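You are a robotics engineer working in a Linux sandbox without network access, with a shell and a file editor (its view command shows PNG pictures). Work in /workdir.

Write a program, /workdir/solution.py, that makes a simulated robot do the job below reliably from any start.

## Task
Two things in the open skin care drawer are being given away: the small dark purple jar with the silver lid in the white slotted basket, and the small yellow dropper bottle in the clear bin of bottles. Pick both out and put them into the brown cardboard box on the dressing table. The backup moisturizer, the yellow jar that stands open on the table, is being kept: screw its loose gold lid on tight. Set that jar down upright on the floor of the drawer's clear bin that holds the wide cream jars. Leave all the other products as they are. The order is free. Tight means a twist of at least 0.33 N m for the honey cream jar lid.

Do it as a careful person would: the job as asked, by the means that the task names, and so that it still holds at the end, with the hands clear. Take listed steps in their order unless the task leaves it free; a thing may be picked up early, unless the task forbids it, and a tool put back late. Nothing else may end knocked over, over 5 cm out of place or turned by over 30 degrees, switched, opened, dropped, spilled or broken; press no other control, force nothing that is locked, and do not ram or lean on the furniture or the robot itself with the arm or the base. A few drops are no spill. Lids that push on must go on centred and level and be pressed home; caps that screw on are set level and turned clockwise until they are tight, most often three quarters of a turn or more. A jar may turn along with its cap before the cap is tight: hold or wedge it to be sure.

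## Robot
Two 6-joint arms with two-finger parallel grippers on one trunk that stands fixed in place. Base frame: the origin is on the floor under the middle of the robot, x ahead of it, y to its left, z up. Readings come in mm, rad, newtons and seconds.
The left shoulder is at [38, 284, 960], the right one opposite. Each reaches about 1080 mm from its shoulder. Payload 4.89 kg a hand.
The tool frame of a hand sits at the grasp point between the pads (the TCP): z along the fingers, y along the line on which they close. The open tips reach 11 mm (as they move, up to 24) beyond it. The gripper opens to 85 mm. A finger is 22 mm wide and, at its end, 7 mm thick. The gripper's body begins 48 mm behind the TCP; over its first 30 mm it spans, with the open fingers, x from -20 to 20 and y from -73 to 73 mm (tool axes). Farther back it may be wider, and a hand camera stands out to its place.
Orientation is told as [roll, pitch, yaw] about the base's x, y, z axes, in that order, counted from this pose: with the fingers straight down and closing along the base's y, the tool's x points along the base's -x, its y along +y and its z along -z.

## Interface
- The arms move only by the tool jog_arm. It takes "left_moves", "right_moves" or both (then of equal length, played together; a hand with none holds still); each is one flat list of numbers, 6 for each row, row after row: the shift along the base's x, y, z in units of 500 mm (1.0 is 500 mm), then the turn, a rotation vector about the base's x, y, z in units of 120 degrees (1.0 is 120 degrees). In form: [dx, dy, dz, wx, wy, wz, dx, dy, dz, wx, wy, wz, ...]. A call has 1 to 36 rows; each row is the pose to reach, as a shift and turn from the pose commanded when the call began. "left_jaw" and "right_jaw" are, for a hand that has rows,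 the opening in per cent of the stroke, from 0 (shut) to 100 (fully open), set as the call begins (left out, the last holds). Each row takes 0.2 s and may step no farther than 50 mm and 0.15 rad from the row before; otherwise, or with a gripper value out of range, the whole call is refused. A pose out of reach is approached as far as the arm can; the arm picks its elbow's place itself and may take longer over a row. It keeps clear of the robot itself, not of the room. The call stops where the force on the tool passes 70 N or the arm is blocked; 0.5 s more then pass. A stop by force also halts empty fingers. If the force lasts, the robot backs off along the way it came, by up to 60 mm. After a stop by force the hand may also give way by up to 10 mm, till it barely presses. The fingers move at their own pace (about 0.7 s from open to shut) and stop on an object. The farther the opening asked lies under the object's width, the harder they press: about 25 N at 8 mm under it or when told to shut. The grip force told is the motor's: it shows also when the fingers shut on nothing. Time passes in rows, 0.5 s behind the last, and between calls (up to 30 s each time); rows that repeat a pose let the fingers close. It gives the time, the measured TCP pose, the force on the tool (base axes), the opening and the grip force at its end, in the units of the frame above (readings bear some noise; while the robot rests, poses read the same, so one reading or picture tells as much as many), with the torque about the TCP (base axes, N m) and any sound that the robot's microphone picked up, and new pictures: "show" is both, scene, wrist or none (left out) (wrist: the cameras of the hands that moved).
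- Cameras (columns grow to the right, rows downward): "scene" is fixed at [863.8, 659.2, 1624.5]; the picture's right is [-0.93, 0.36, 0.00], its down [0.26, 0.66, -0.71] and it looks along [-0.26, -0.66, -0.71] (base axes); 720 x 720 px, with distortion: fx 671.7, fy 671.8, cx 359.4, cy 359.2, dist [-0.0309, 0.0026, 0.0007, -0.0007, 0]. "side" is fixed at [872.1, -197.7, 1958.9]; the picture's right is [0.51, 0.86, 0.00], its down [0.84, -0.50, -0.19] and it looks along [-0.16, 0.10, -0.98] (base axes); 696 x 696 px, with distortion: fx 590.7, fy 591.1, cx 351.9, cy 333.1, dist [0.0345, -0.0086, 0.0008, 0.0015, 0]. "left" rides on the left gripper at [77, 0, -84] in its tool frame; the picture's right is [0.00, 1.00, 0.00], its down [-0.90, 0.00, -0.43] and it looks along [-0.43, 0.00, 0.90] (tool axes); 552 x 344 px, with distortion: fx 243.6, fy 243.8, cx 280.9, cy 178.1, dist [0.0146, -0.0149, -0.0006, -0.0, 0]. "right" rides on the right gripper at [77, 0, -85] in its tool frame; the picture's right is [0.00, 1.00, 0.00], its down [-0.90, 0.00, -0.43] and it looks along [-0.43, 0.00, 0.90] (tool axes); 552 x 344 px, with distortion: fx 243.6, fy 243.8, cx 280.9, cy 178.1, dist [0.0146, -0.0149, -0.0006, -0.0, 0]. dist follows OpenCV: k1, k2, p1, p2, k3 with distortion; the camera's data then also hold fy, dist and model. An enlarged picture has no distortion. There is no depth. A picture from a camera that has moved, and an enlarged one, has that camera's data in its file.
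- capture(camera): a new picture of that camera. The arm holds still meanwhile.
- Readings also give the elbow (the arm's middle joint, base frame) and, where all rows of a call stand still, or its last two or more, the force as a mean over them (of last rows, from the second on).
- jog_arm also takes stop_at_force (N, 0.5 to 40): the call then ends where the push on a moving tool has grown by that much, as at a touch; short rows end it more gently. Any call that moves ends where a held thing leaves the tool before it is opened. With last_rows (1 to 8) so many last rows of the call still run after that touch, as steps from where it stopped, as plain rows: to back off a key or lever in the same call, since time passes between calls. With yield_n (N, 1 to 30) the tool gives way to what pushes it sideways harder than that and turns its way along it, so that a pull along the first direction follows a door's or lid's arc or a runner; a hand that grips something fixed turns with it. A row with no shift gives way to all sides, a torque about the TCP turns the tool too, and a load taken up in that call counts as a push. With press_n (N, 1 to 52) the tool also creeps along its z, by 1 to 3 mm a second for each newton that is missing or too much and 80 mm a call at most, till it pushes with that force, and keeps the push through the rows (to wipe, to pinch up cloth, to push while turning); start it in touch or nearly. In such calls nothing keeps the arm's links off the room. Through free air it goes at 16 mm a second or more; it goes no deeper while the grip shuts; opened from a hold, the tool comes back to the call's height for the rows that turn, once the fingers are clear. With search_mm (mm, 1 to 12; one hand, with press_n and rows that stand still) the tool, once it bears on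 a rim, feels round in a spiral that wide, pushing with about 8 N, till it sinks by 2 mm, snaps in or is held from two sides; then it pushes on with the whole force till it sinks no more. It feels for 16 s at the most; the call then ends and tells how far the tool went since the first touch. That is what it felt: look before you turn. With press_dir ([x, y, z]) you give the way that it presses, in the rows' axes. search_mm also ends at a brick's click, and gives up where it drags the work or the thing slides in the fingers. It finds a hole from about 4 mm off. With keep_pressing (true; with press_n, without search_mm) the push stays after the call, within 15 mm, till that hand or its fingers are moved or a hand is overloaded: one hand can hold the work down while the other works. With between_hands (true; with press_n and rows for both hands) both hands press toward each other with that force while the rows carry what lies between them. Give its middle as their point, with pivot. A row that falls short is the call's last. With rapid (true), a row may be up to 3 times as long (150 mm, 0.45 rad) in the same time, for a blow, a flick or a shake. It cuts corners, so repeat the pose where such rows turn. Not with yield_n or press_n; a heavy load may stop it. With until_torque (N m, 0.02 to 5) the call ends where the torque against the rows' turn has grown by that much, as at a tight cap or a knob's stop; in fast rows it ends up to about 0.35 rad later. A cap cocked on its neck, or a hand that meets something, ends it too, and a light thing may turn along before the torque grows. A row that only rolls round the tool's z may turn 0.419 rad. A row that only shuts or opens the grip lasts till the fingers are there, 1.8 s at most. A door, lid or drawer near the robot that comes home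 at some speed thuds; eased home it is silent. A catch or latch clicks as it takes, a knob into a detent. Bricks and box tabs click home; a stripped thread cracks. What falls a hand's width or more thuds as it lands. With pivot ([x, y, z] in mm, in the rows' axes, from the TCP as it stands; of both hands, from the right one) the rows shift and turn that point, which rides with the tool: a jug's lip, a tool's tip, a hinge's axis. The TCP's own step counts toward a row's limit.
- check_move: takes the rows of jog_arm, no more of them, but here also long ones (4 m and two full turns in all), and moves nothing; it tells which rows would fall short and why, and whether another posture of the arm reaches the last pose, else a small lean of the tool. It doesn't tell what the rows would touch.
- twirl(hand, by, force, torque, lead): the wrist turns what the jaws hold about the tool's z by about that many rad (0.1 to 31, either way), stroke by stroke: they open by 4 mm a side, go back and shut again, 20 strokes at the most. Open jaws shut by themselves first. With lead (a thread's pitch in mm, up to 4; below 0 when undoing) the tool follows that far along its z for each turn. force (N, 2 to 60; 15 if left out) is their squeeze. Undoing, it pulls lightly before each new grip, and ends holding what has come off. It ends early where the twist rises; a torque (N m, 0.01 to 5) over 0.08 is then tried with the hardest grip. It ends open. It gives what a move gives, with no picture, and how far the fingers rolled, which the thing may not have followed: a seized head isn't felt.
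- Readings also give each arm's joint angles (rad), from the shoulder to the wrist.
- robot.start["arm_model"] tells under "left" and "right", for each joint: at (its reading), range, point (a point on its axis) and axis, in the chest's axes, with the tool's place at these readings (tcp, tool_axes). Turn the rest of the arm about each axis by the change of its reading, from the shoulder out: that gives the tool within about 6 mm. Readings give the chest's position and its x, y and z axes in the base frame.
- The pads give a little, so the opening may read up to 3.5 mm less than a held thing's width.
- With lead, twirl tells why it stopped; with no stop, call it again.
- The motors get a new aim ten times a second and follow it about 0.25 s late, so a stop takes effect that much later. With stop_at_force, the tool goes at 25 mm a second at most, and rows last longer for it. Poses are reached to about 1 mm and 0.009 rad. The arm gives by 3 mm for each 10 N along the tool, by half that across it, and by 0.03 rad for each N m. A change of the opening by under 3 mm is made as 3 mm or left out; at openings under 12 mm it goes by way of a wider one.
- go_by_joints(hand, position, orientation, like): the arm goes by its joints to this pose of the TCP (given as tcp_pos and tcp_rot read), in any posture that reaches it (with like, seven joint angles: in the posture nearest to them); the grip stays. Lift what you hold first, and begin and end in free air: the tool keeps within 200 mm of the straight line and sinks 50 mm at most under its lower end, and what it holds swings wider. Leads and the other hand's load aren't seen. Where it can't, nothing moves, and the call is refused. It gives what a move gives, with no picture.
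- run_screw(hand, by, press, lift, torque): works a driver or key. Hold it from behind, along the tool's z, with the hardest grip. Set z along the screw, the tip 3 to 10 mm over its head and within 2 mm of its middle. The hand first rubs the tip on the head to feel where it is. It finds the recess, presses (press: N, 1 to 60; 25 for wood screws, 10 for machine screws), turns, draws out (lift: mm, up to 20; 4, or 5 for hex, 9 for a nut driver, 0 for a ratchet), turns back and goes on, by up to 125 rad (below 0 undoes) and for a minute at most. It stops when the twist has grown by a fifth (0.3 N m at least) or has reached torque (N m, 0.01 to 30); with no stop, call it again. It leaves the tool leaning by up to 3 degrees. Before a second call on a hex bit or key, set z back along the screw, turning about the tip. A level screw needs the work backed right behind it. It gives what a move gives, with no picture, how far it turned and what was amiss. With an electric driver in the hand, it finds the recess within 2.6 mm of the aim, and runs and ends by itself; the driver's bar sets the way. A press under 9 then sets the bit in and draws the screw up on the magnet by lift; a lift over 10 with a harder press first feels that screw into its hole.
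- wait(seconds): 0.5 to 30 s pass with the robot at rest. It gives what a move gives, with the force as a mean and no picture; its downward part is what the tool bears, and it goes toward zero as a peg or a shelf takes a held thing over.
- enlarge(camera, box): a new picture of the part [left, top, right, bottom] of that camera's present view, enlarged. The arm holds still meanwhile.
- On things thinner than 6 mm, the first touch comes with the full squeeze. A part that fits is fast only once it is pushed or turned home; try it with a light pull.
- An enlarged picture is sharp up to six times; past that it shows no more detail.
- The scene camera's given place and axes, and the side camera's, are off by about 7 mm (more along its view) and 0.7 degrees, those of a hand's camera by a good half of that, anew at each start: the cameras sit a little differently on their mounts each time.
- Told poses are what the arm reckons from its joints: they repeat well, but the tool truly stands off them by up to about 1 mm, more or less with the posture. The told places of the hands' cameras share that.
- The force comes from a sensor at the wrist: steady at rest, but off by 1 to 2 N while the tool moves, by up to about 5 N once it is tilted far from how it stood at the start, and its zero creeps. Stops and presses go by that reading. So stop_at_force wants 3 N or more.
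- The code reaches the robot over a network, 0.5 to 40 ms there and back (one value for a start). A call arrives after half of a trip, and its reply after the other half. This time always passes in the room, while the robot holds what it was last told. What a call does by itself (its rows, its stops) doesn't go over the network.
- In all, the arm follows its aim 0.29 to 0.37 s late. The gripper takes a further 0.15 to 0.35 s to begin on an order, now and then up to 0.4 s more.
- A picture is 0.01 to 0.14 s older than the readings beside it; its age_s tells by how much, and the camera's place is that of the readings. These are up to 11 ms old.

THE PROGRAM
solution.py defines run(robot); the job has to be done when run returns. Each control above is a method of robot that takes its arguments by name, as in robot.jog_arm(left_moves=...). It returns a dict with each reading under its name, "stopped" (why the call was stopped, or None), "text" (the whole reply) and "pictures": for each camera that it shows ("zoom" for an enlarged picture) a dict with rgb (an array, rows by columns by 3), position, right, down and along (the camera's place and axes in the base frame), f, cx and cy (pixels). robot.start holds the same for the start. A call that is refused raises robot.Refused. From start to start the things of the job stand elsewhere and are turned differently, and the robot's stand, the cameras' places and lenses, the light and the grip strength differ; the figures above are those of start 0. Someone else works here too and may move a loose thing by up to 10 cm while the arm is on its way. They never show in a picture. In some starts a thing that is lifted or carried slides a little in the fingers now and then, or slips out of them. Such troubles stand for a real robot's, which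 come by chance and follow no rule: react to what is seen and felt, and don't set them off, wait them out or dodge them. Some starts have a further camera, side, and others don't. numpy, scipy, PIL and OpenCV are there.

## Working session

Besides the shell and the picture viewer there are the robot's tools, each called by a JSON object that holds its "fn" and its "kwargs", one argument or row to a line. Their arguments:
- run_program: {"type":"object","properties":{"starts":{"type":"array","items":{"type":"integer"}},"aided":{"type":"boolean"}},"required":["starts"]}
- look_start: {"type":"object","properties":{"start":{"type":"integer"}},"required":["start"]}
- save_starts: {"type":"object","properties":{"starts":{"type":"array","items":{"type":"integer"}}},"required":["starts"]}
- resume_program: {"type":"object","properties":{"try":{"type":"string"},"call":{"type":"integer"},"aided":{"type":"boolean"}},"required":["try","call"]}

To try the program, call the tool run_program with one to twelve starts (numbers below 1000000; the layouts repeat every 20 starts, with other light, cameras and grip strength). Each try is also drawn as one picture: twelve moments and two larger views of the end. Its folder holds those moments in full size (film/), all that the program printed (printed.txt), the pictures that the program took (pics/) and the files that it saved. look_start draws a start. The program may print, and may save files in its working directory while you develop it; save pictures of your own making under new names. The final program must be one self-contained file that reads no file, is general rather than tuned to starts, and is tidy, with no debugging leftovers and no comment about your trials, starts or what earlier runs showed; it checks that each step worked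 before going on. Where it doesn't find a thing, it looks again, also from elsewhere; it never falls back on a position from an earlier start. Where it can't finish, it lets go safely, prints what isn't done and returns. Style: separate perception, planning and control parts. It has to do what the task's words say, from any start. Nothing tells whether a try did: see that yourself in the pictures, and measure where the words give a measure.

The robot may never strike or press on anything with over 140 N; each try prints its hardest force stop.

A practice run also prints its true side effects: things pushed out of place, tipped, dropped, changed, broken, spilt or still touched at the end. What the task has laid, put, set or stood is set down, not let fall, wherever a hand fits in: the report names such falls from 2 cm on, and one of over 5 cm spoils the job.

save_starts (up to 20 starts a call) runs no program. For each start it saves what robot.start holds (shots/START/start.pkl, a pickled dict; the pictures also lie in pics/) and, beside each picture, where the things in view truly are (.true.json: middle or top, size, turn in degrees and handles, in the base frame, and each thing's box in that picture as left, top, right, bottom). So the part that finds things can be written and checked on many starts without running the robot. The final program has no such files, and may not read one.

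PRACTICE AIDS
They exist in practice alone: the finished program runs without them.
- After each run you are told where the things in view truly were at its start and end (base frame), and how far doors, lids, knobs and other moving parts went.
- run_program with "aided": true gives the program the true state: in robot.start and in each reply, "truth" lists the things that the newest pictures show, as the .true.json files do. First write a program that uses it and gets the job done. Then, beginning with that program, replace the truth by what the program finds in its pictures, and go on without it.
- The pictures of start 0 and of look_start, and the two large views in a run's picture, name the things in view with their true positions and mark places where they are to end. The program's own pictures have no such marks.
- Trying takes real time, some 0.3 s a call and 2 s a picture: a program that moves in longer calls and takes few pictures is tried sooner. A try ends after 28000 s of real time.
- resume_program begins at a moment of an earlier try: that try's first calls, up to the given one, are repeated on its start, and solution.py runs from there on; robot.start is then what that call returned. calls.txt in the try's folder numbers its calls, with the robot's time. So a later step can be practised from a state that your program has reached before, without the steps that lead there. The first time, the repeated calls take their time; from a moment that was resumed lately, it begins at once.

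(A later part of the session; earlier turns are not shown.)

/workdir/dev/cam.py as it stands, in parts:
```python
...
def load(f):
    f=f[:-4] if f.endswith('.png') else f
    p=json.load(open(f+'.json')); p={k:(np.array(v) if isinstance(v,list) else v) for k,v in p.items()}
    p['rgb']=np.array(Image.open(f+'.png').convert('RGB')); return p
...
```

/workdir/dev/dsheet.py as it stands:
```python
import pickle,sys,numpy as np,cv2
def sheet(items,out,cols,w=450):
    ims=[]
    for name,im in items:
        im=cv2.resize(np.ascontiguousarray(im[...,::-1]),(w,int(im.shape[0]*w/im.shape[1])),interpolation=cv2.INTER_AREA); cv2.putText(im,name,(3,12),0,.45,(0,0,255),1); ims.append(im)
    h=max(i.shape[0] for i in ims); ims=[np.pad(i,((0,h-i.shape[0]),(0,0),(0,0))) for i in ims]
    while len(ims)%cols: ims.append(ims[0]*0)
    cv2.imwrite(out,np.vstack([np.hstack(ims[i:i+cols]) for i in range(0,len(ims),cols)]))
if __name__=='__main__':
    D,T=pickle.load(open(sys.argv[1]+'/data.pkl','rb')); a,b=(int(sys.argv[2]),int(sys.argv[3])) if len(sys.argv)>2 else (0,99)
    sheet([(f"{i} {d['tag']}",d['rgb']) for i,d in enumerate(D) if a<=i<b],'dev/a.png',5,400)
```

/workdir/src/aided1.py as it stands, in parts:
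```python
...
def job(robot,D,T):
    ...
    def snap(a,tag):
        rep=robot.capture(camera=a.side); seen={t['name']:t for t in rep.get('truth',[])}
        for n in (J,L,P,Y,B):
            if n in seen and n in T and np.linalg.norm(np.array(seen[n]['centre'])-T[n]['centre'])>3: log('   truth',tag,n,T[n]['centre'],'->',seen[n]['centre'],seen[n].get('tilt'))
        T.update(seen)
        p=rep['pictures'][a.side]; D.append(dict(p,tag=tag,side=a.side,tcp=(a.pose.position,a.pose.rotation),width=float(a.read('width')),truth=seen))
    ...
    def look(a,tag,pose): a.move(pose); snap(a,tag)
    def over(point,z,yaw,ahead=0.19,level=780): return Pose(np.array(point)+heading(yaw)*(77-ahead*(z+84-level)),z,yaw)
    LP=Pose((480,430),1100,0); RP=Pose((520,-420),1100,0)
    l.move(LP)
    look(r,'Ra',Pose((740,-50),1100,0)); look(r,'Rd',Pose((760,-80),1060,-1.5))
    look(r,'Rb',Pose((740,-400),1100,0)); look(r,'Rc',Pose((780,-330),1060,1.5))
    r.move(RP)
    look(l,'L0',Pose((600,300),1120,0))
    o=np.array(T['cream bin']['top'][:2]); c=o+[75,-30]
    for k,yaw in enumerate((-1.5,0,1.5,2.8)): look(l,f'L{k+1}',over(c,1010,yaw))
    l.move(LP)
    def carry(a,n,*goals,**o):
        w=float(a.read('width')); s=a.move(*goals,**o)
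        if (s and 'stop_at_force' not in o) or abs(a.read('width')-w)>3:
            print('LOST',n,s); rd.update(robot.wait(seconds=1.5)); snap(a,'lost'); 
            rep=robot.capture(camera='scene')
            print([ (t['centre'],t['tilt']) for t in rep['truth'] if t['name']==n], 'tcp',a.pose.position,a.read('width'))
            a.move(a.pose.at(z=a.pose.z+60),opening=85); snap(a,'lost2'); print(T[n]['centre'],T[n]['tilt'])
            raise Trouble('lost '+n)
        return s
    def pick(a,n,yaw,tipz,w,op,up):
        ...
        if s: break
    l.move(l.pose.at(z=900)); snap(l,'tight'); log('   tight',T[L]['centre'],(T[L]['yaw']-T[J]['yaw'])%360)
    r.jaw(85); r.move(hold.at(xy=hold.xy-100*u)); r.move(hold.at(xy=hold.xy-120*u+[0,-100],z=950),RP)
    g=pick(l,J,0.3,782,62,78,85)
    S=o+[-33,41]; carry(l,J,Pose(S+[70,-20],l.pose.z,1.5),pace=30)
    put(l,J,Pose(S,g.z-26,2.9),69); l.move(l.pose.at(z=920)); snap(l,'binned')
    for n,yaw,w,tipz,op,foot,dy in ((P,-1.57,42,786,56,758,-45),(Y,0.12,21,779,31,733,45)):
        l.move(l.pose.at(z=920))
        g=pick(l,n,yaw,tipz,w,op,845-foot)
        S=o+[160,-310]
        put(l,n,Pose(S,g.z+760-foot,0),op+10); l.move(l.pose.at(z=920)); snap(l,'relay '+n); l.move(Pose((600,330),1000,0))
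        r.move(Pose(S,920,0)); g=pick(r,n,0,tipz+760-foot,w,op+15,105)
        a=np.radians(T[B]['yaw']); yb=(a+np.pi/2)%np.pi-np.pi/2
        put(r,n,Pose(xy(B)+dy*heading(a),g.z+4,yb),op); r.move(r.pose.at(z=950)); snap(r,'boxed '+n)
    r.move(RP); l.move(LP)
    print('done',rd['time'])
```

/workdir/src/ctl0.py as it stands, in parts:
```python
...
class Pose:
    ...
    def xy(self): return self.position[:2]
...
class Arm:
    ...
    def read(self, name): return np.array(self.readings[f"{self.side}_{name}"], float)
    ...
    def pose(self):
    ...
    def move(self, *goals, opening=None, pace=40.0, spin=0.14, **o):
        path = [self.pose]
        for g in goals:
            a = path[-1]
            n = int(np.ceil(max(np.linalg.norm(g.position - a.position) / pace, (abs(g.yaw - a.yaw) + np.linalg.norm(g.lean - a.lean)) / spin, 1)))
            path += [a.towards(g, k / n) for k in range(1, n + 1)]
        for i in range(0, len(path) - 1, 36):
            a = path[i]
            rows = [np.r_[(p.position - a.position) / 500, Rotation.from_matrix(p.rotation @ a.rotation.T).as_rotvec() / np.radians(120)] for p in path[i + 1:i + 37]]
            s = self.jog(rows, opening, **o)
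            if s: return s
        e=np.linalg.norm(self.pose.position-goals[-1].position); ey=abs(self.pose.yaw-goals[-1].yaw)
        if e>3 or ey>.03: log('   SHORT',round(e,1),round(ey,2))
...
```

View /workdir/dev/a.png

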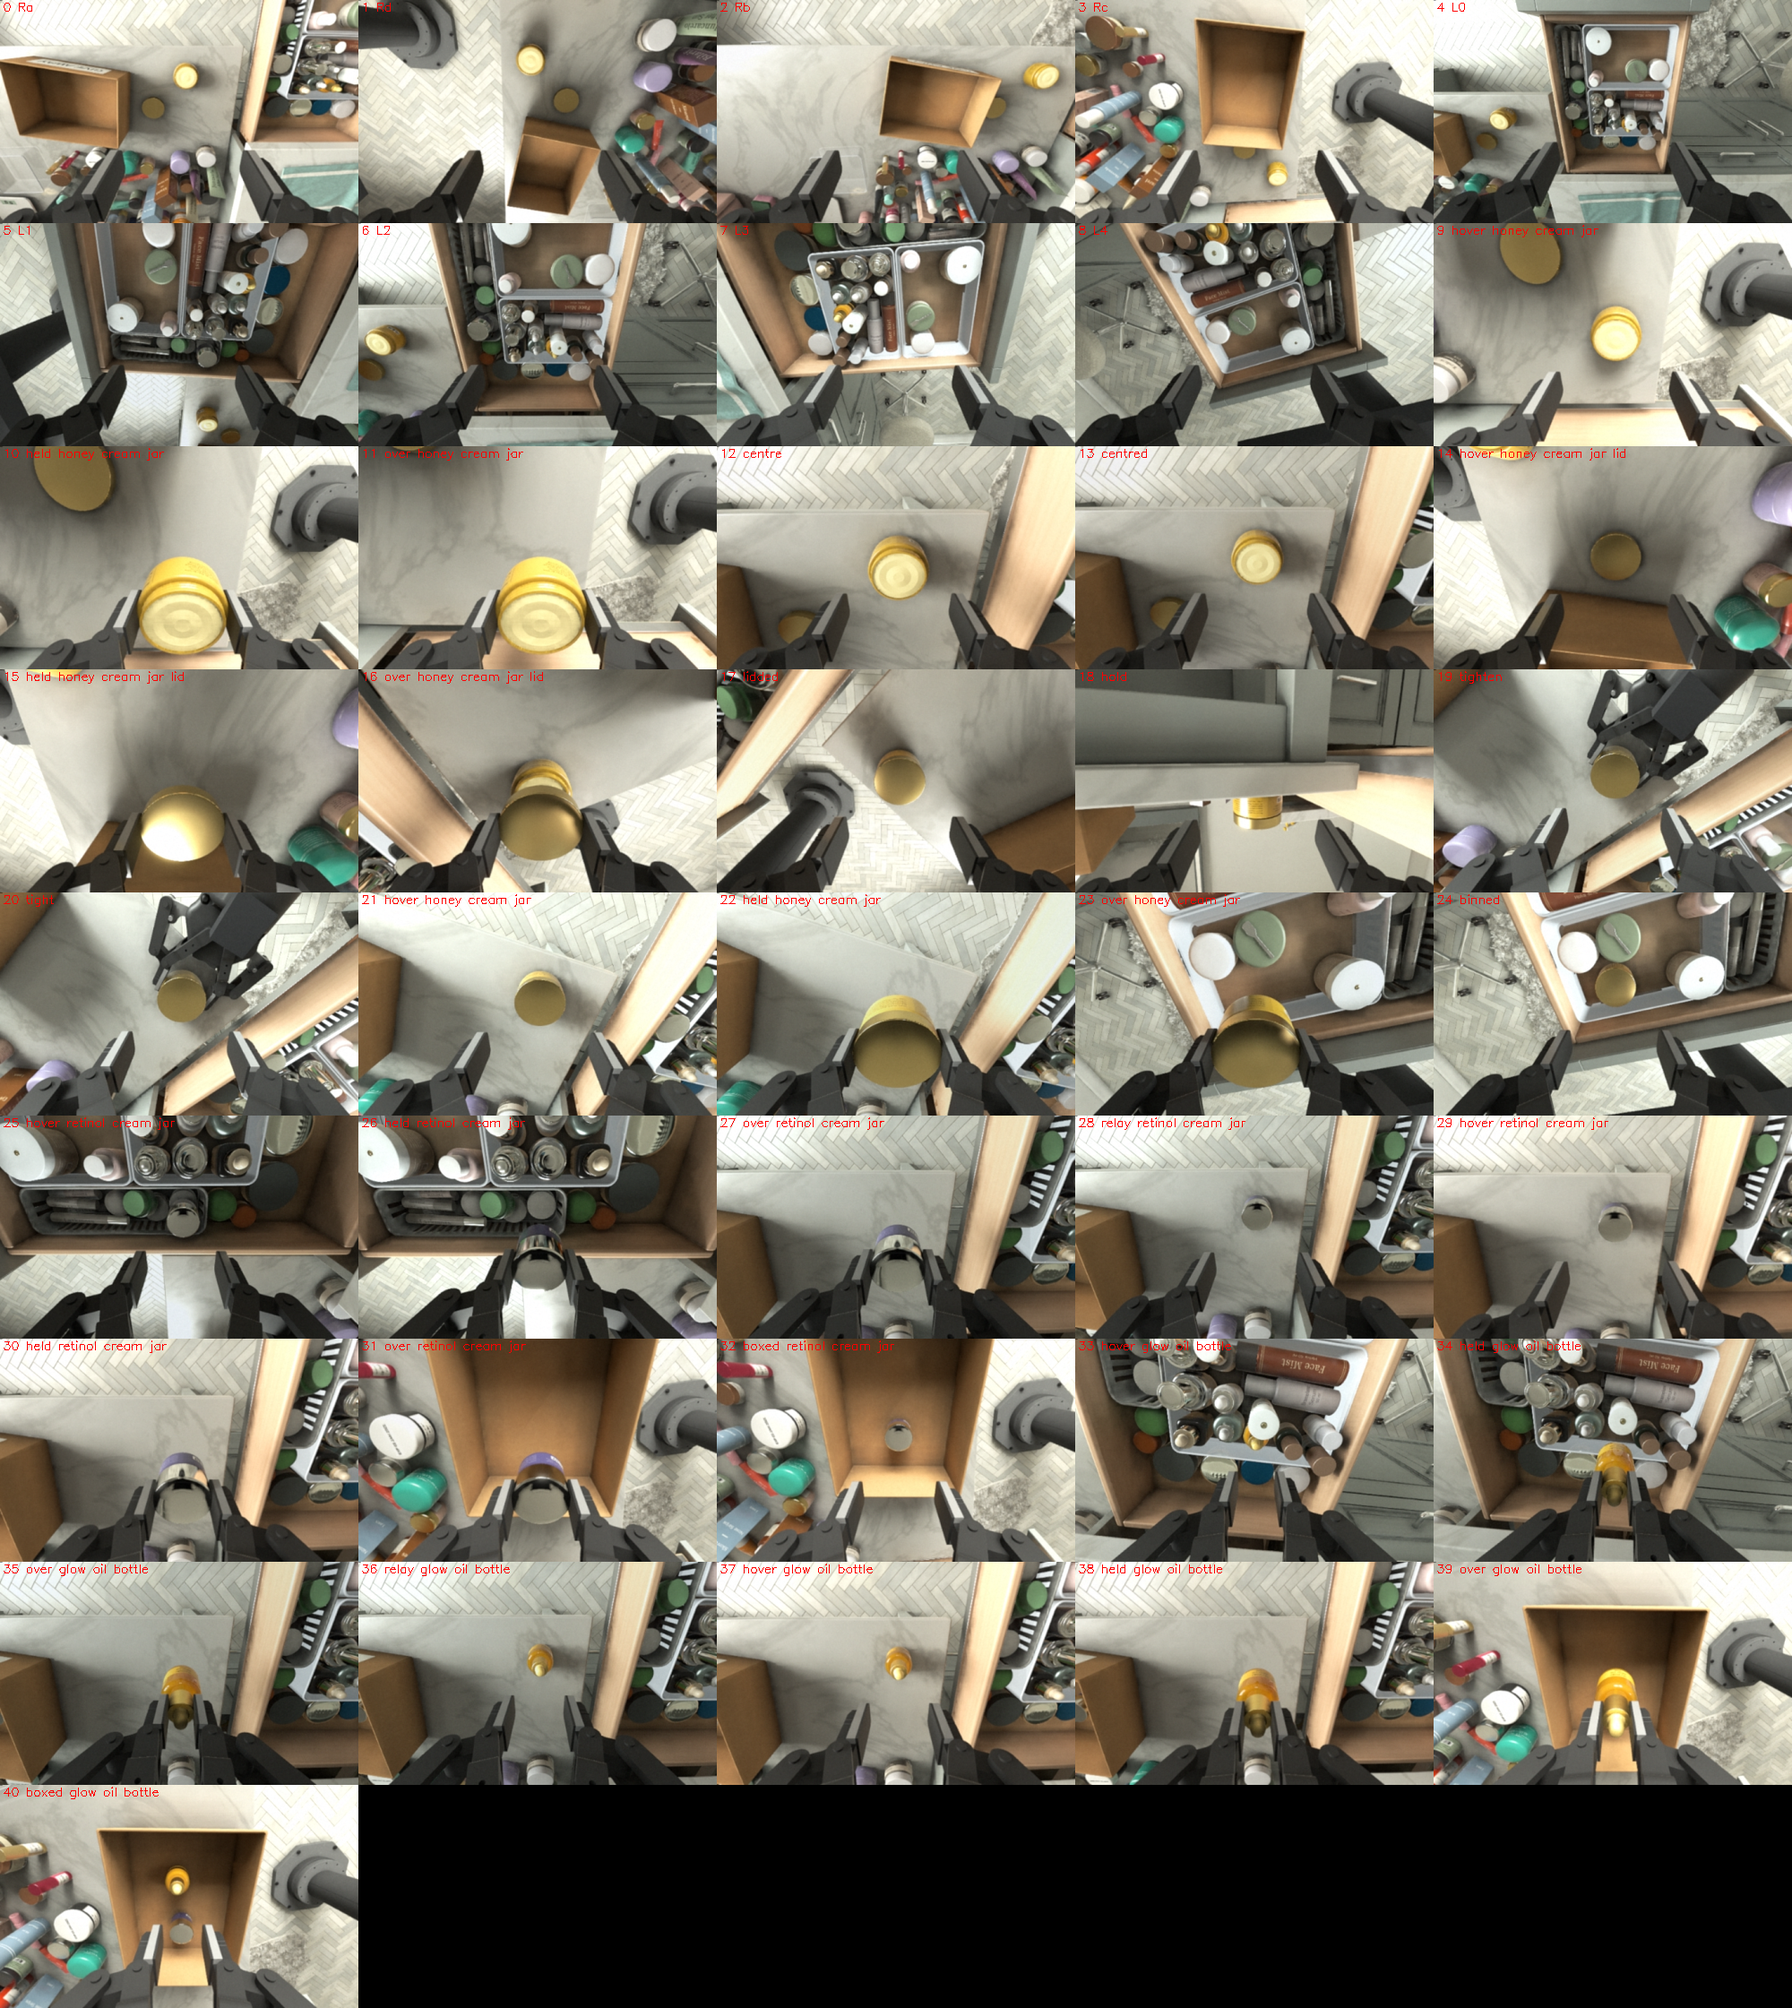

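```bash
cd /workdir; python3 - <<'EOF'
s=open('src/ctl0.py').read()
s=s.replace("        for i in range(0, len(path) - 1, 36):","        if not o: path += [path[-1]] * 2\n        for i in range(0, len(path) - 1, 36):")
open('src/ctl0.py','w').write(s)
s=open('src/aided1.py').read()
s=s.replace("look(l,f'L{k+1}',over(c,1010,yaw))","look(l,f'L{k+1}',over(c,1030,yaw,0.27))")
s=s.replace("        g=pick(l,n,yaw,tipz,w,op,845-foot)","        l.move(over(xy(n),920,yaw+1.2,0.05),opening=85); snap(l,'vert '+n); look(l,'vert '+n,over(xy(n),900,yaw,0.05))\n        g=pick(l,n,yaw,tipz,w,op,845-foot)")
s=s.replace("print('LOST',n,s);","print('LOST',n,s,a.pose.position,rd['text'][-200:]);")
open('src/aided1.py','w').write(s)
EOF
cat src/ctl0.py src/aided1.py > solution.py
```

```text
(no output)
```

{"fn": "run_program", "kwargs": {
  "starts": [32,33,34,35,36,37,38,39,40,41],
  "aided": true
}}

```text
start 32: the program ran to its end; ended at 272 s after 160 calls; force stops 0; side effects: none; picture: runs/012_start32/film.png
truly, at the start (base frame, mm): retinol cream jar middle [657.0, 229.0, 779.0], turned 0.0 degrees; give-away box middle [740.0, -225.0, 805.0], turned 176.0 degrees; glow oil bottle middle [717.0, 388.0, 757.0], turned -90.0 degrees; honey cream jar middle [685.0, 23.0, 780.0], turned -2.0 degrees; cream bin top [518.0, 385.0, 734.0], turned -90.0 degrees; rose lotion bottle cap middle [569.0, 296.0, 807.0], turned -90.0 degrees; renewing serum bottle dropper middle [622.0, 298.0, 786.0], turned -90.0 degrees; vitamin serum bottle cap middle [621.0, 333.0, 802.0], turned -90.0 degrees; essence bottle cap middle [665.0, 301.0, 809.0], turned -90.0 degrees; neck cream jar lid middle [477.0, 310.0, 790.0], turned -90.0 degrees; day lotion bottle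 cap middle [681.0, 392.0, 813.0], turned -90.0 degrees; peptide serum bottle dropper middle [668.0, 345.0, 783.0], turned -90.0 degrees; retinol cream jar lid middle [657.0, 229.0, 794.0], turned 0.0 degrees; lip scrub jar lid middle [592.0, 247.0, 775.0], turned 111.0 degrees; rose lotion bottle middle [569.0, 296.0, 768.0], turned -90.0 degrees; cream spatula middle [550.0, 406.0, 780.0], turned -62.0 degrees
truly, at the end (base frame, mm): retinol cream jar middle [785.0, -229.0, 785.0], turned 86.0 degrees; give-away box middle [740.0, -225.0, 805.0], turned 176.0 degrees; glow oil bottle middle [705.0, 105.0, 777.0], turned -12.0 degrees; honey cream jar middle [486.0, 426.0, 753.0], turned 133.0 degrees; cream bin top [518.0, 385.0, 734.0], turned -90.0 degrees; vitamin serum bottle cap middle [621.0, 333.0, 802.0], turned -90.0 degrees; rose lotion bottle cap middle [569.0, 296.0, 807.0], turned -90.0 degrees; renewing serum bottle dropper middle [622.0, 298.0, 786.0], turned -90.0 degrees; glow oil bottle dropper middle [710.0, 122.0, 775.0], turned -12.0 degrees; essence bottle cap middle [665.0, 301.0, 809.0], turned -90.0 degrees; day lotion bottle cap middle [681.0, 392.0, 813.0], turned -90.0 degrees; peptide serum bottle dropper middle [668.0, 345.0, 783.0], turned -90.0 degrees; cream spatula middle [550.0, 407.0, 780.0], turned -62.0 degrees; black serum bottle dropper middle [718.0, 299.0, 781.0], turned -89.0 degrees; lip scrub jar lid middle [592.0, 247.0, 775.0], turned 111.0 degrees; rose lotion bottle middle [569.0, 296.0, 768.0], turned -90.0 degrees
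truly, parts that move: skin care drawer slides from 0 (shut) to 445 (open) mm: 445 at the start, 444.9 to 445 on the way, 444.9 at the end
LOST glow oil bottle stopped in row 5 (right hand): the held thing left the tool; the commanded pose is now the measured one [677.6  75.9 901.7] ition: [0.0, -0.1, 959.9]
chest axes: [[1.0, 0.0, 0.0001], [0.0, 1.0, 0.0], [-0.0001, 0.0, 1.0]]
stopped in row 5 (right hand): the held thing left the tool; the commanded pose is now the measured one
[([705.0, 105.0, 777.0], 95)] tcp [677.6  75.9 901.7] 0.0
[705.0, 105.0, 777.0] 95
TROUBLE lost glow oil bottle

start 33: the program ran to its end; ended at 53 s after 32 calls; force stops 0; side effects: none; picture: runs/012_start33/film.png
truly, at the start (base frame, mm): retinol cream jar middle [757.0, 179.0, 779.0], turned 0.0 degrees; give-away box middle [848.0, -548.0, 805.0], turned -50.0 degrees; glow oil bottle middle [817.0, 338.0, 757.0], turned -90.0 degrees; honey cream jar middle [783.0, 18.0, 780.0], turned 159.0 degrees; cream bin top [618.0, 335.0, 734.0], turned -90.0 degrees; neck cream jar lid middle [577.0, 260.0, 790.0], turned -90.0 degrees; rose lotion bottle cap middle [669.0, 246.0, 807.0], turned -90.0 degrees; neck cream jar middle [577.0, 260.0, 764.0], turned -90.0 degrees; cream spatula middle [650.0, 356.0, 780.0], turned -62.0 degrees; vitamin serum bottle cap middle [721.0, 283.0, 802.0], turned -90.0 degrees; renewing serum bottle dropper middle [722.0, 247.0, 786.0], turned -90.0 degrees; lip care stick middle [587.0, 191.0, 750.0], turned -96.0 degrees; lip shine stick cap middle [569.0, 206.0, 745.0], turned 92.0 degrees; plumping cream jar lid middle [650.0, 356.0, 771.0], turned -90.0 degrees; lip shine stick middle [596.0, 207.0, 750.0],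 turned 92.0 degrees; lip butter tube cap middle [563.0, 180.0, 743.0], turned 90.0 degrees
truly, at the end (base frame, mm): retinol cream jar middle [757.0, 179.0, 779.0], turned 0.0 degrees; give-away box middle [848.0, -548.0, 805.0], turned -50.0 degrees; glow oil bottle middle [817.0, 338.0, 757.0], turned -90.0 degrees; honey cream jar middle [787.0, 17.0, 780.0], turned 159.0 degrees; cream bin top [618.0, 335.0, 734.0], turned -90.0 degrees; retinol cream jar lid middle [757.0, 179.0, 794.0], turned 0.0 degrees; eye cream jar lid middle [849.0, 171.0, 756.0], turned -90.0 degrees; lip mask jar lid middle [812.0, 189.0, 764.0], turned -90.0 degrees; honey cream jar lid middle [880.0, -130.0, 766.0], turned -90.0 degrees; eye balm jar lid middle [758.0, 191.0, 753.0], turned -90.0 degrees; lip mask jar middle [812.0, 189.0, 747.0], turned -90.0 degrees; lip balm tin lid middle [714.0, 181.0, 746.0], turned -90.0 degrees; eye balm jar middle [758.0, 191.0, 744.0], turned -90.0 degrees; lip scrub jar lid middle [692.0, 197.0, 775.0], turned 111.0 degrees; lip balm tin middle [714.0, 181.0, 740.0], turned -90.0 degrees; lip scrub jar middle [696.0, 194.0, 763.0], turned 111.0 degrees
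LOST honey cream jar stopped in row 6 (right hand): the held thing left the tool; the commanded pose is now the measured one [782.6  18.3 842.1] [-0.2, 0.1, 959.9]
chest axes: [[1.0, 0.0, 0.0001], [0.0, 1.0, -0.0001], [-0.0001, 0.0001, 1.0]]
stopped in row 6 (right hand): the held thing left the tool; the commanded pose is now the measured one
[([787.0, 17.0, 780.0], 0)] tcp [782.8  17.9 842. ] 0.0
[787.0, 17.0, 780.0] 0
TROUBLE lost honey cream jar

start 34: the program ran to its end; ended at 226 s after 125 calls; force stops 0; side effects: none; picture: runs/012_start34/film.png
truly, at the start (base frame, mm): retinol cream jar middle [707.0, 179.0, 779.0], turned 0.0 degrees; give-away box middle [774.0, -466.0, 805.0], turned 115.0 degrees; glow oil bottle middle [767.0, 338.0, 757.0], turned -90.0 degrees; honey cream jar middle [888.0, -19.0, 780.0], turned -150.0 degrees; cream bin top [568.0, 335.0, 734.0], turned -90.0 degrees; rose lotion bottle cap middle [619.0, 246.0, 807.0], turned -90.0 degrees; neck cream jar lid middle [527.0, 260.0, 790.0], turned -90.0 degrees; renewing serum bottle dropper middle [672.0, 248.0, 786.0], turned -90.0 degrees; vitamin serum bottle cap middle [671.0, 283.0, 802.0], turned -90.0 degrees; neck cream jar middle [527.0, 260.0, 764.0], turned -90.0 degrees; lip scrub jar lid middle [642.0, 197.0, 775.0], turned 111.0 degrees; lip care stick middle [537.0, 191.0, 750.0], turned -96.0 degrees; lip shine stick middle [546.0, 207.0, 750.0], turned 92.0 degrees; long lip serum pen middle [559.0, 166.0, 753.0], turned -93.0 degrees; rose lotion bottle middle [619.0, 246.0, 768.0], turned -90.0 degrees; essence bottle cap middle [715.0, 251.0, 809.0], turned -90.0 degrees
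truly, at the end (base frame, mm): retinol cream jar middle [695.0, -64.0, 781.0], turned -154.0 degrees; give-away box middle [774.0, -466.0, 805.0], turned 115.0 degrees; glow oil bottle middle [767.0, 338.0, 757.0], turned -90.0 degrees; honey cream jar middle [536.0, 376.0, 753.0], turned -7.0 degrees; cream bin top [568.0, 335.0, 734.0], turned -90.0 degrees; rose lotion bottle cap middle [619.0, 246.0, 807.0], turned -90.0 degrees; vitamin serum bottle cap middle [671.0, 283.0, 802.0], turned -90.0 degrees; retinol cream jar lid middle [701.0, -78.0, 781.0], turned -154.0 degrees; cream spatula middle [600.0, 357.0, 780.0], turned -62.0 degrees; renewing serum bottle dropper middle [672.0, 248.0, 786.0], turned -90.0 degrees; day lotion bottle cap middle [731.0, 342.0, 813.0], turned -90.0 degrees; plumping cream jar lid middle [600.0, 357.0, 771.0], turned -90.0 degrees; neck cream jar lid middle [527.0, 260.0, 790.0], turned -90.0 degrees; essence bottle cap middle [715.0, 251.0, 809.0], turned -90.0 degrees; peptide serum bottle dropper middle [718.0, 295.0, 783.0], turned -90.0 degrees; barrier cream jar lid middle [596.0, 415.0, 776.0], turned -90.0 degrees
truly, parts that move: skin care drawer slides from 0 (shut) to 445 (open) mm: 445 at the start, 444.9 to 445 on the way, 444.9 at the end
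LOST retinol cream jar stopped in row 10 (right hand): the held thing left the tool; the commanded pose is now the measured one [726.9  24.7 914.8] est position: [0.1, 0.1, 960.0]
chest axes: [[1.0, 0.0, 0.0], [0.0, 1.0, 0.0], [0.0, 0.0, 1.0]]
stopped in row 10 (right hand): the held thing left the tool; the commanded pose is now the measured one
[([694.0, -64.0, 781.0], 89)] tcp [726.9  24.8 914.8] 0.0
[695.0, -64.0, 781.0] 89
TROUBLE lost retinol cream jar

start 35: the program ran to its end; ended at 283 s after 161 calls; force stops 0; side effects: none; picture: runs/012_start35/film.png
truly, at the start (base frame, mm): retinol cream jar middle [707.0, 179.0, 779.0], turned 0.0 degrees; give-away box middle [809.0, -500.0, 805.0], turned 84.0 degrees; glow oil bottle middle [767.0, 338.0, 757.0], turned -90.0 degrees; honey cream jar middle [771.0, 49.0, 780.0], turned 133.0 degrees; cream bin top [568.0, 335.0, 734.0], turned -90.0 degrees; rose lotion bottle cap middle [619.0, 246.0, 807.0], turned -90.0 degrees; renewing serum bottle dropper middle [672.0, 248.0, 786.0], turned -90.0 degrees; vitamin serum bottle cap middle [671.0, 283.0, 802.0], turned -90.0 degrees; essence bottle cap middle [715.0, 251.0, 809.0], turned -90.0 degrees; neck cream jar lid middle [527.0, 260.0, 790.0], turned -90.0 degrees; retinol cream jar lid middle [707.0, 179.0, 794.0], turned 0.0 degrees; day lotion bottle cap middle [731.0, 342.0, 813.0], turned -90.0 degrees; lip scrub jar lid middle [642.0, 197.0, 775.0], turned 111.0 degrees; peptide serum bottle dropper middle [718.0, 295.0, 783.0], turned -90.0 degrees; rose lotion bottle middle [619.0, 246.0, 768.0], turned -90.0 degrees; cream spatula middle [600.0, 356.0, 780.0], turned -62.0 degrees
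truly, at the end (base frame, mm): retinol cream jar middle [804.0, -544.0, 785.0], turned 174.0 degrees; give-away box middle [809.0, -500.0, 805.0], turned 84.0 degrees; glow oil bottle middle [813.0, -456.0, 787.0], turned -14.0 degrees; honey cream jar middle [536.0, 376.0, 753.0], turned -80.0 degrees; cream bin top [568.0, 335.0, 734.0], turned -90.0 degrees; honey cream jar lid middle [536.0, 376.0, 771.0], turned -140.0 degrees; barrier cream jar lid middle [596.0, 415.0, 776.0], turned -90.0 degrees; cream spatula middle [600.0, 356.0, 780.0], turned -62.0 degrees; neck cream jar lid middle [527.0, 260.0, 790.0], turned -90.0 degrees; plumping cream jar lid middle [600.0, 356.0, 771.0], turned -90.0 degrees; barrier cream jar middle [596.0, 415.0, 757.0], turned -90.0 degrees; rose lotion bottle cap middle [619.0, 246.0, 807.0], turned -90.0 degrees; plumping cream jar middle [600.0, 356.0, 755.0], turned -90.0 degrees; cream bin middle [568.0, 335.0, 757.0], turned -90.0 degrees; vitamin serum bottle cap middle [671.0, 283.0, 802.0], turned -90.0 degrees; neck cream jar middle [527.0, 260.0, 764.0], turned -90.0 degrees
truly, parts that move: skin care drawer slides from 0 (shut) to 445 (open) mm: 445 at the start, 445 to 445 on the way, 445 at the end
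done 283.3

start 36: the program ran to its end; ended at 293 s after 165 calls; force stops 0; side effects: none; picture: runs/012_start36/film.png
truly, at the start (base frame, mm): retinol cream jar middle [657.0, 179.0, 779.0], turned 0.0 degrees; give-away box middle [737.0, -495.0, 805.0], turned 102.0 degrees; glow oil bottle middle [717.0, 338.0, 757.0], turned -90.0 degrees; honey cream jar middle [753.0, 27.0, 780.0], turned 68.0 degrees; cream bin top [518.0, 335.0, 734.0], turned -90.0 degrees; essence bottle cap middle [665.0, 251.0, 809.0], turned -90.0 degrees; renewing serum bottle dropper middle [622.0, 248.0, 786.0], turned -90.0 degrees; rose lotion bottle cap middle [569.0, 246.0, 807.0], turned -90.0 degrees; vitamin serum bottle cap middle [621.0, 283.0, 802.0], turned -90.0 degrees; day lotion bottle cap middle [681.0, 342.0, 813.0], turned -90.0 degrees; peptide serum bottle dropper middle [668.0, 295.0, 783.0], turned -90.0 degrees; retinol cream jar lid middle [657.0, 179.0, 794.0], turned 0.0 degrees; black serum bottle dropper middle [718.0, 249.0, 781.0], turned -89.0 degrees; lip scrub jar lid middle [592.0, 197.0, 775.0], turned 111.0 degrees; calming serum bottle dropper middle [708.0, 296.0, 774.0], turned -90.0 degrees; renewing serum bottle middle [622.0, 248.0, 766.0], turned -90.0 degrees
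truly, at the end (base frame, mm): retinol cream jar middle [746.0, -539.0, 785.0], turned 12.0 degrees; give-away box middle [737.0, -495.0, 805.0], turned 102.0 degrees; glow oil bottle middle [724.0, -452.0, 787.0], turned -175.0 degrees; honey cream jar middle [485.0, 376.0, 753.0], turned -150.0 degrees; cream bin top [518.0, 335.0, 734.0], turned -90.0 degrees; barrier cream jar lid middle [546.0, 415.0, 776.0], turned -90.0 degrees; honey cream jar lid middle [485.0, 376.0, 771.0], turned -144.0 degrees; cream spatula middle [550.0, 356.0, 780.0], turned -62.0 degrees; plumping cream jar lid middle [550.0, 356.0, 771.0], turned -90.0 degrees; neck cream jar lid middle [477.0, 260.0, 790.0], turned -90.0 degrees; barrier cream jar middle [546.0, 415.0, 757.0], turned -90.0 degrees; glow oil bottle dropper middle [724.0, -452.0, 805.0], turned -175.0 degrees; rose lotion bottle cap middle [569.0, 246.0, 807.0], turned -90.0 degrees; day lotion bottle cap middle [681.0, 342.0, 813.0], turned -90.0 degrees; vitamin serum bottle cap middle [621.0, 283.0, 802.0], turned -90.0 degrees; plumping cream jar middle [550.0, 356.0, 755.0], turned -90.0 degrees
truly, parts that move: skin care drawer slides from 0 (shut) to 445 (open) mm: 445 at the start, 445 to 445 on the way, 445 at the end
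done 293.2

start 37: the program ran to its end; ended at 296 s after 165 calls; force stops 0; side effects: none; picture: runs/012_start37/film.png
truly, at the start (base frame, mm): retinol cream jar middle [657.0, 179.0, 779.0], turned 0.0 degrees; give-away box middle [755.0, -293.0, 805.0], turned -2.0 degrees; glow oil bottle middle [717.0, 338.0, 757.0], turned -90.0 degrees; honey cream jar middle [823.0, 39.0, 780.0], turned 105.0 degrees; cream bin top [518.0, 335.0, 734.0], turned -90.0 degrees; rose lotion bottle cap middle [569.0, 246.0, 807.0], turned -90.0 degrees; renewing serum bottle dropper middle [622.0, 248.0, 786.0], turned -90.0 degrees; vitamin serum bottle cap middle [621.0, 283.0, 802.0], turned -90.0 degrees; neck cream jar lid middle [477.0, 260.0, 790.0], turned -90.0 degrees; essence bottle cap middle [665.0, 251.0, 809.0], turned -90.0 degrees; day lotion bottle cap middle [681.0, 342.0, 813.0], turned -90.0 degrees; peptide serum bottle dropper middle [668.0, 295.0, 783.0], turned -90.0 degrees; lip scrub jar lid middle [592.0, 197.0, 775.0], turned 111.0 degrees; retinol cream jar lid middle [657.0, 179.0, 794.0], turned 0.0 degrees; rose lotion bottle middle [569.0, 246.0, 768.0], turned -90.0 degrees; cream spatula middle [550.0, 356.0, 780.0], turned -62.0 degrees
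truly, at the end (base frame, mm): retinol cream jar middle [709.0, -292.0, 785.0], turned 88.0 degrees; give-away box middle [755.0, -293.0, 805.0], turned -2.0 degrees; glow oil bottle middle [800.0, -302.0, 787.0], turned -100.0 degrees; honey cream jar middle [485.0, 376.0, 753.0], turned -126.0 degrees; cream bin top [518.0, 335.0, 734.0], turned -90.0 degrees; barrier cream jar lid middle [546.0, 415.0, 776.0], turned -90.0 degrees; honey cream jar lid middle [485.0, 376.0, 771.0], turned -66.0 degrees; cream spatula middle [550.0, 357.0, 780.0], turned -62.0 degrees; plumping cream jar lid middle [550.0, 357.0, 771.0], turned -90.0 degrees; neck cream jar lid middle [477.0, 260.0, 790.0], turned -90.0 degrees; barrier cream jar middle [546.0, 415.0, 757.0], turned -90.0 degrees; rose lotion bottle cap middle [569.0, 246.0, 807.0], turned -90.0 degrees; day lotion bottle cap middle [681.0, 342.0, 813.0], turned -90.0 degrees; vitamin serum bottle cap middle [621.0, 283.0, 802.0], turned -90.0 degrees; plumping cream jar middle [550.0, 357.0, 755.0], turned -90.0 degrees; face mist bottle cap middle [695.0, 426.0, 801.0], turned -50.0 degrees
truly, parts that move: skin care drawer slides from 0 (shut) to 445 (open) mm: 445 at the start, 444.8 to 445 on the way, 444.8 at the end
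done 295.8

start 38: the program ran to its end; ended at 301 s after 173 calls; force stops 0; side effects: none; picture: runs/012_start38/film.png
truly, at the start (base frame, mm): retinol cream jar middle [707.0, 129.0, 779.0], turned 0.0 degrees; give-away box middle [778.0, -446.0, 805.0], turned -40.0 degrees; glow oil bottle middle [767.0, 288.0, 757.0], turned -90.0 degrees; honey cream jar middle [712.0, 8.0, 780.0], turned -87.0 degrees; cream bin top [568.0, 285.0, 734.0], turned -90.0 degrees; rose lotion bottle cap middle [619.0, 196.0, 807.0], turned -90.0 degrees; neck cream jar lid middle [527.0, 210.0, 790.0], turned -90.0 degrees; vitamin serum bottle cap middle [671.0, 233.0, 802.0], turned -90.0 degrees; renewing serum bottle dropper middle [672.0, 197.0, 786.0], turned -90.0 degrees; essence bottle cap middle [715.0, 201.0, 809.0], turned -90.0 degrees; cream spatula middle [600.0, 306.0, 780.0], turned -62.0 degrees; day lotion bottle cap middle [731.0, 292.0, 813.0], turned -90.0 degrees; plumping cream jar lid middle [600.0, 306.0, 771.0], turned -90.0 degrees; peptide serum bottle dropper middle [718.0, 245.0, 783.0], turned -90.0 degrees; neck cream jar middle [527.0, 210.0, 764.0], turned -90.0 degrees; rose lotion bottle middle [619.0, 196.0, 768.0], turned -90.0 degrees
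truly, at the end (base frame, mm): retinol cream jar middle [743.0, -417.0, 785.0], turned 50.0 degrees; give-away box middle [778.0, -446.0, 805.0], turned -40.0 degrees; glow oil bottle middle [812.0, -476.0, 787.0], turned -137.0 degrees; honey cream jar middle [535.0, 326.0, 753.0], turned 25.0 degrees; cream bin top [568.0, 285.0, 734.0], turned -90.0 degrees; honey cream jar lid middle [535.0, 326.0, 771.0], turned 163.0 degrees; barrier cream jar lid middle [596.0, 365.0, 776.0], turned -90.0 degrees; cream spatula middle [600.0, 306.0, 780.0], turned -62.0 degrees; barrier cream jar middle [596.0, 365.0, 757.0], turned -90.0 degrees; plumping cream jar lid middle [600.0, 306.0, 771.0], turned -90.0 degrees; retinol cream jar lid middle [743.0, -417.0, 799.0], turned 50.0 degrees; neck cream jar lid middle [527.0, 210.0, 790.0], turned -90.0 degrees; plumping cream jar middle [600.0, 306.0, 755.0], turned -90.0 degrees; cream bin middle [568.0, 285.0, 757.0], turned -90.0 degrees; rose lotion bottle cap middle [619.0, 196.0, 807.0], turned -90.0 degrees; face mist bottle cap middle [745.0, 376.0, 801.0], turned -50.0 degrees
truly, parts that move: skin care drawer slides from 0 (shut) to 445 (open) mm: 445 at the start, 445 to 445 on the way, 445 at the end
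MISSED honey cream jar 0.0
touch honey cream jar lid 5.3
done 301.2

start 39: the program ran to its end; ended at 291 s after 165 calls; force stops 0; side effects: none; picture: runs/012_start39/film.png
truly, at the start (base frame, mm): retinol cream jar middle [707.0, 179.0, 779.0], turned 0.0 degrees; give-away box middle [789.0, -418.0, 805.0], turned -106.0 degrees; glow oil bottle middle [767.0, 338.0, 757.0], turned -90.0 degrees; honey cream jar middle [738.0, -52.0, 780.0], turned -14.0 degrees; cream bin top [568.0, 335.0, 734.0], turned -90.0 degrees; rose lotion bottle cap middle [619.0, 246.0, 807.0], turned -90.0 degrees; neck cream jar lid middle [527.0, 260.0, 790.0], turned -90.0 degrees; renewing serum bottle dropper middle [672.0, 247.0, 786.0], turned -90.0 degrees; neck cream jar middle [527.0, 260.0, 764.0], turned -90.0 degrees; vitamin serum bottle cap middle [671.0, 283.0, 802.0], turned -90.0 degrees; lip scrub jar lid middle [642.0, 197.0, 775.0], turned 111.0 degrees; lip care stick middle [537.0, 191.0, 750.0], turned -96.0 degrees; lip shine stick middle [546.0, 207.0, 750.0], turned 92.0 degrees; long lip serum pen middle [559.0, 166.0, 753.0], turned -93.0 degrees; rose lotion bottle middle [619.0, 246.0, 768.0], turned -90.0 degrees; lip care stick cap middle [561.0, 189.0, 749.0], turned -96.0 degrees
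truly, at the end (base frame, mm): retinol cream jar middle [802.0, -373.0, 785.0], turned 164.0 degrees; give-away box middle [789.0, -418.0, 805.0], turned -106.0 degrees; glow oil bottle middle [777.0, -460.0, 787.0], turned -23.0 degrees; honey cream jar middle [534.0, 376.0, 753.0], turned 126.0 degrees; cream bin top [568.0, 335.0, 734.0], turned -90.0 degrees; honey cream jar lid middle [534.0, 376.0, 771.0], turned -149.0 degrees; barrier cream jar lid middle [596.0, 415.0, 776.0], turned -90.0 degrees; cream spatula middle [600.0, 356.0, 780.0], turned -62.0 degrees; neck cream jar lid middle [527.0, 260.0, 790.0], turned -90.0 degrees; plumping cream jar lid middle [600.0, 356.0, 771.0], turned -90.0 degrees; barrier cream jar middle [596.0, 415.0, 757.0], turned -90.0 degrees; rose lotion bottle cap middle [619.0, 246.0, 807.0], turned -90.0 degrees; plumping cream jar middle [600.0, 356.0, 755.0], turned -90.0 degrees; cream bin middle [568.0, 335.0, 757.0], turned -90.0 degrees; vitamin serum bottle cap middle [671.0, 283.0, 802.0], turned -90.0 degrees; neck cream jar middle [527.0, 260.0, 764.0], turned -90.0 degrees
truly, parts that move: skin care drawer slides from 0 (shut) to 445 (open) mm: 445 at the start, 444.9 to 445 on the way, 444.9 at the end
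done 291.1

start 40: the program ran to its end; ended at 220 s after 125 calls; force stops 0; side effects: none; picture: runs/012_start40/film.png
truly, at the start (base frame, mm): retinol cream jar middle [757.0, 129.0, 779.0], turned 0.0 degrees; give-away box middle [865.0, -458.0, 805.0], turned 96.0 degrees; glow oil bottle middle [817.0, 288.0, 757.0], turned -90.0 degrees; honey cream jar middle [925.0, -64.0, 780.0], turned -29.0 degrees; cream bin top [618.0, 285.0, 734.0], turned -90.0 degrees; rose lotion bottle cap middle [669.0, 196.0, 807.0], turned -90.0 degrees; neck cream jar lid middle [577.0, 210.0, 790.0], turned -90.0 degrees; renewing serum bottle dropper middle [722.0, 197.0, 786.0], turned -90.0 degrees; vitamin serum bottle cap middle [721.0, 233.0, 802.0], turned -90.0 degrees; neck cream jar middle [577.0, 210.0, 764.0], turned -90.0 degrees; essence bottle cap middle [765.0, 201.0, 809.0], turned -90.0 degrees; cream spatula middle [650.0, 306.0, 780.0], turned -62.0 degrees; lip scrub jar lid middle [692.0, 147.0, 775.0], turned 111.0 degrees; rose lotion bottle middle [669.0, 196.0, 768.0], turned -90.0 degrees; plumping cream jar lid middle [650.0, 306.0, 771.0], turned -90.0 degrees; day lotion bottle cap middle [781.0, 292.0, 813.0], turned -90.0 degrees
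truly, at the end (base frame, mm): retinol cream jar middle [811.0, 61.0, 783.0], turned -121.0 degrees; give-away box middle [865.0, -458.0, 805.0], turned 96.0 degrees; glow oil bottle middle [817.0, 288.0, 757.0], turned -90.0 degrees; honey cream jar middle [586.0, 326.0, 753.0], turned 99.0 degrees; cream bin top [618.0, 285.0, 734.0], turned -90.0 degrees; retinol cream jar lid middle [811.0, 58.0, 768.0], turned -121.0 degrees; cream spatula middle [650.0, 306.0, 780.0], turned -62.0 degrees; honey cream jar lid middle [586.0, 326.0, 771.0], turned -163.0 degrees; barrier cream jar lid middle [646.0, 365.0, 776.0], turned -90.0 degrees; plumping cream jar lid middle [650.0, 306.0, 771.0], turned -90.0 degrees; neck cream jar lid middle [577.0, 210.0, 790.0], turned -90.0 degrees; rose lotion bottle cap middle [669.0, 196.0, 807.0], turned -90.0 degrees; vitamin serum bottle cap middle [721.0, 233.0, 802.0], turned -90.0 degrees; barrier cream jar middle [646.0, 365.0, 757.0], turned -90.0 degrees; plumping cream jar middle [650.0, 306.0, 755.0], turned -90.0 degrees; lip mask jar lid middle [812.0, 139.0, 764.0], turned -90.0 degrees
truly, parts that move: skin care drawer slides from 0 (shut) to 445 (open) mm: 445 at the start, 444.9 to 445 on the way, 444.9 at the end
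LOST retinol cream jar stopped in row 7 (right hand): the held thing left the tool; the commanded pose is now the measured one [777.8 -24.8 903.8] ition: [0.0, -0.0, 959.9]
chest axes: [[1.0, 0.0, -0.0001], [0.0, 1.0, 0.0], [0.0001, 0.0, 1.0]]
stopped in row 7 (right hand): the held thing left the tool; the commanded pose is now the measured one
[([811.0, 62.0, 782.0], 166)] tcp [777.9 -24.7 904.2] 0.0
[811.0, 62.0, 782.0] 165
TROUBLE lost retinol cream jar

start 41: the program ran to its end; ended at 292 s after 165 calls; force stops 0; side effects: none; picture: runs/012_start41/film.png
truly, at the start (base frame, mm): retinol cream jar middle [707.0, 229.0, 779.0], turned 0.0 degrees; give-away box middle [802.0, -458.0, 805.0], turned 120.0 degrees; glow oil bottle middle [767.0, 388.0, 757.0], turned -90.0 degrees; honey cream jar middle [811.0, 96.0, 780.0], turned -59.0 degrees; cream bin top [568.0, 385.0, 734.0], turned -90.0 degrees; rose lotion bottle cap middle [619.0, 296.0, 807.0], turned -90.0 degrees; neck cream jar lid middle [527.0, 310.0, 790.0], turned -90.0 degrees; vitamin serum bottle cap middle [671.0, 333.0, 802.0], turned -90.0 degrees; renewing serum bottle dropper middle [672.0, 297.0, 786.0], turned -90.0 degrees; cream spatula middle [600.0, 406.0, 780.0], turned -62.0 degrees; plumping cream jar lid middle [600.0, 406.0, 771.0], turned -90.0 degrees; neck cream jar middle [527.0, 310.0, 764.0], turned -90.0 degrees; essence bottle cap middle [715.0, 301.0, 809.0], turned -90.0 degrees; day lotion bottle cap middle [731.0, 392.0, 813.0], turned -90.0 degrees; barrier cream jar lid middle [596.0, 465.0, 776.0], turned -90.0 degrees; peptide serum bottle dropper middle [718.0, 345.0, 783.0], turned -90.0 degrees
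truly, at the end (base frame, mm): retinol cream jar middle [824.0, -497.0, 785.0], turned 31.0 degrees; give-away box middle [802.0, -458.0, 805.0], turned 120.0 degrees; glow oil bottle middle [774.0, -422.0, 787.0], turned -157.0 degrees; honey cream jar middle [535.0, 426.0, 753.0], turned 82.0 degrees; cream bin top [568.0, 385.0, 734.0], turned -90.0 degrees; honey cream jar lid middle [535.0, 426.0, 771.0], turned -142.0 degrees; neck cream jar lid middle [527.0, 310.0, 790.0], turned -90.0 degrees; cream spatula middle [600.0, 406.0, 780.0], turned -62.0 degrees; barrier cream jar lid middle [596.0, 465.0, 776.0], turned -90.0 degrees; rose lotion bottle cap middle [619.0, 296.0, 807.0], turned -90.0 degrees; plumping cream jar lid middle [600.0, 406.0, 771.0], turned -90.0 degrees; neck cream jar middle [527.0, 310.0, 764.0], turned -90.0 degrees; vitamin serum bottle cap middle [671.0, 333.0, 802.0], turned -90.0 degrees; barrier cream jar middle [596.0, 465.0, 757.0], turned -90.0 degrees; plumping cream jar middle [600.0, 406.0, 755.0], turned -90.0 degrees; cream bin middle [568.0, 385.0, 757.0], turned -90.0 degrees
truly, parts that move: skin care drawer slides from 0 (shut) to 445 (open) mm: 445 at the start, 445 to 445 on the way, 445 at the end
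done 291.9
```

```bash
cd /workdir; cat > dev/t5.py <<'EOF'
import sys; sys.path.insert(0,'dev')
from dsheet import *
it=[]
for s in (32,33,34,40):
    D,T=pickle.load(open(f'runs/012_start{s}/data.pkl','rb'))
    it+=[(f"{s} {d['tag']}",d['rgb']) for d in D[-3:]]
for s in (35,36,37):
    D,T=pickle.load(open(f'runs/012_start{s}/data.pkl','rb'))
    it+=[(f"{s} {d['tag']}",d['rgb']) for d in D if d['tag'].startswith('vert')][1:]
sheet(it,'dev/a.png',3,552)
EOF
python3 dev/t5.py
```

```text
(no output)
```

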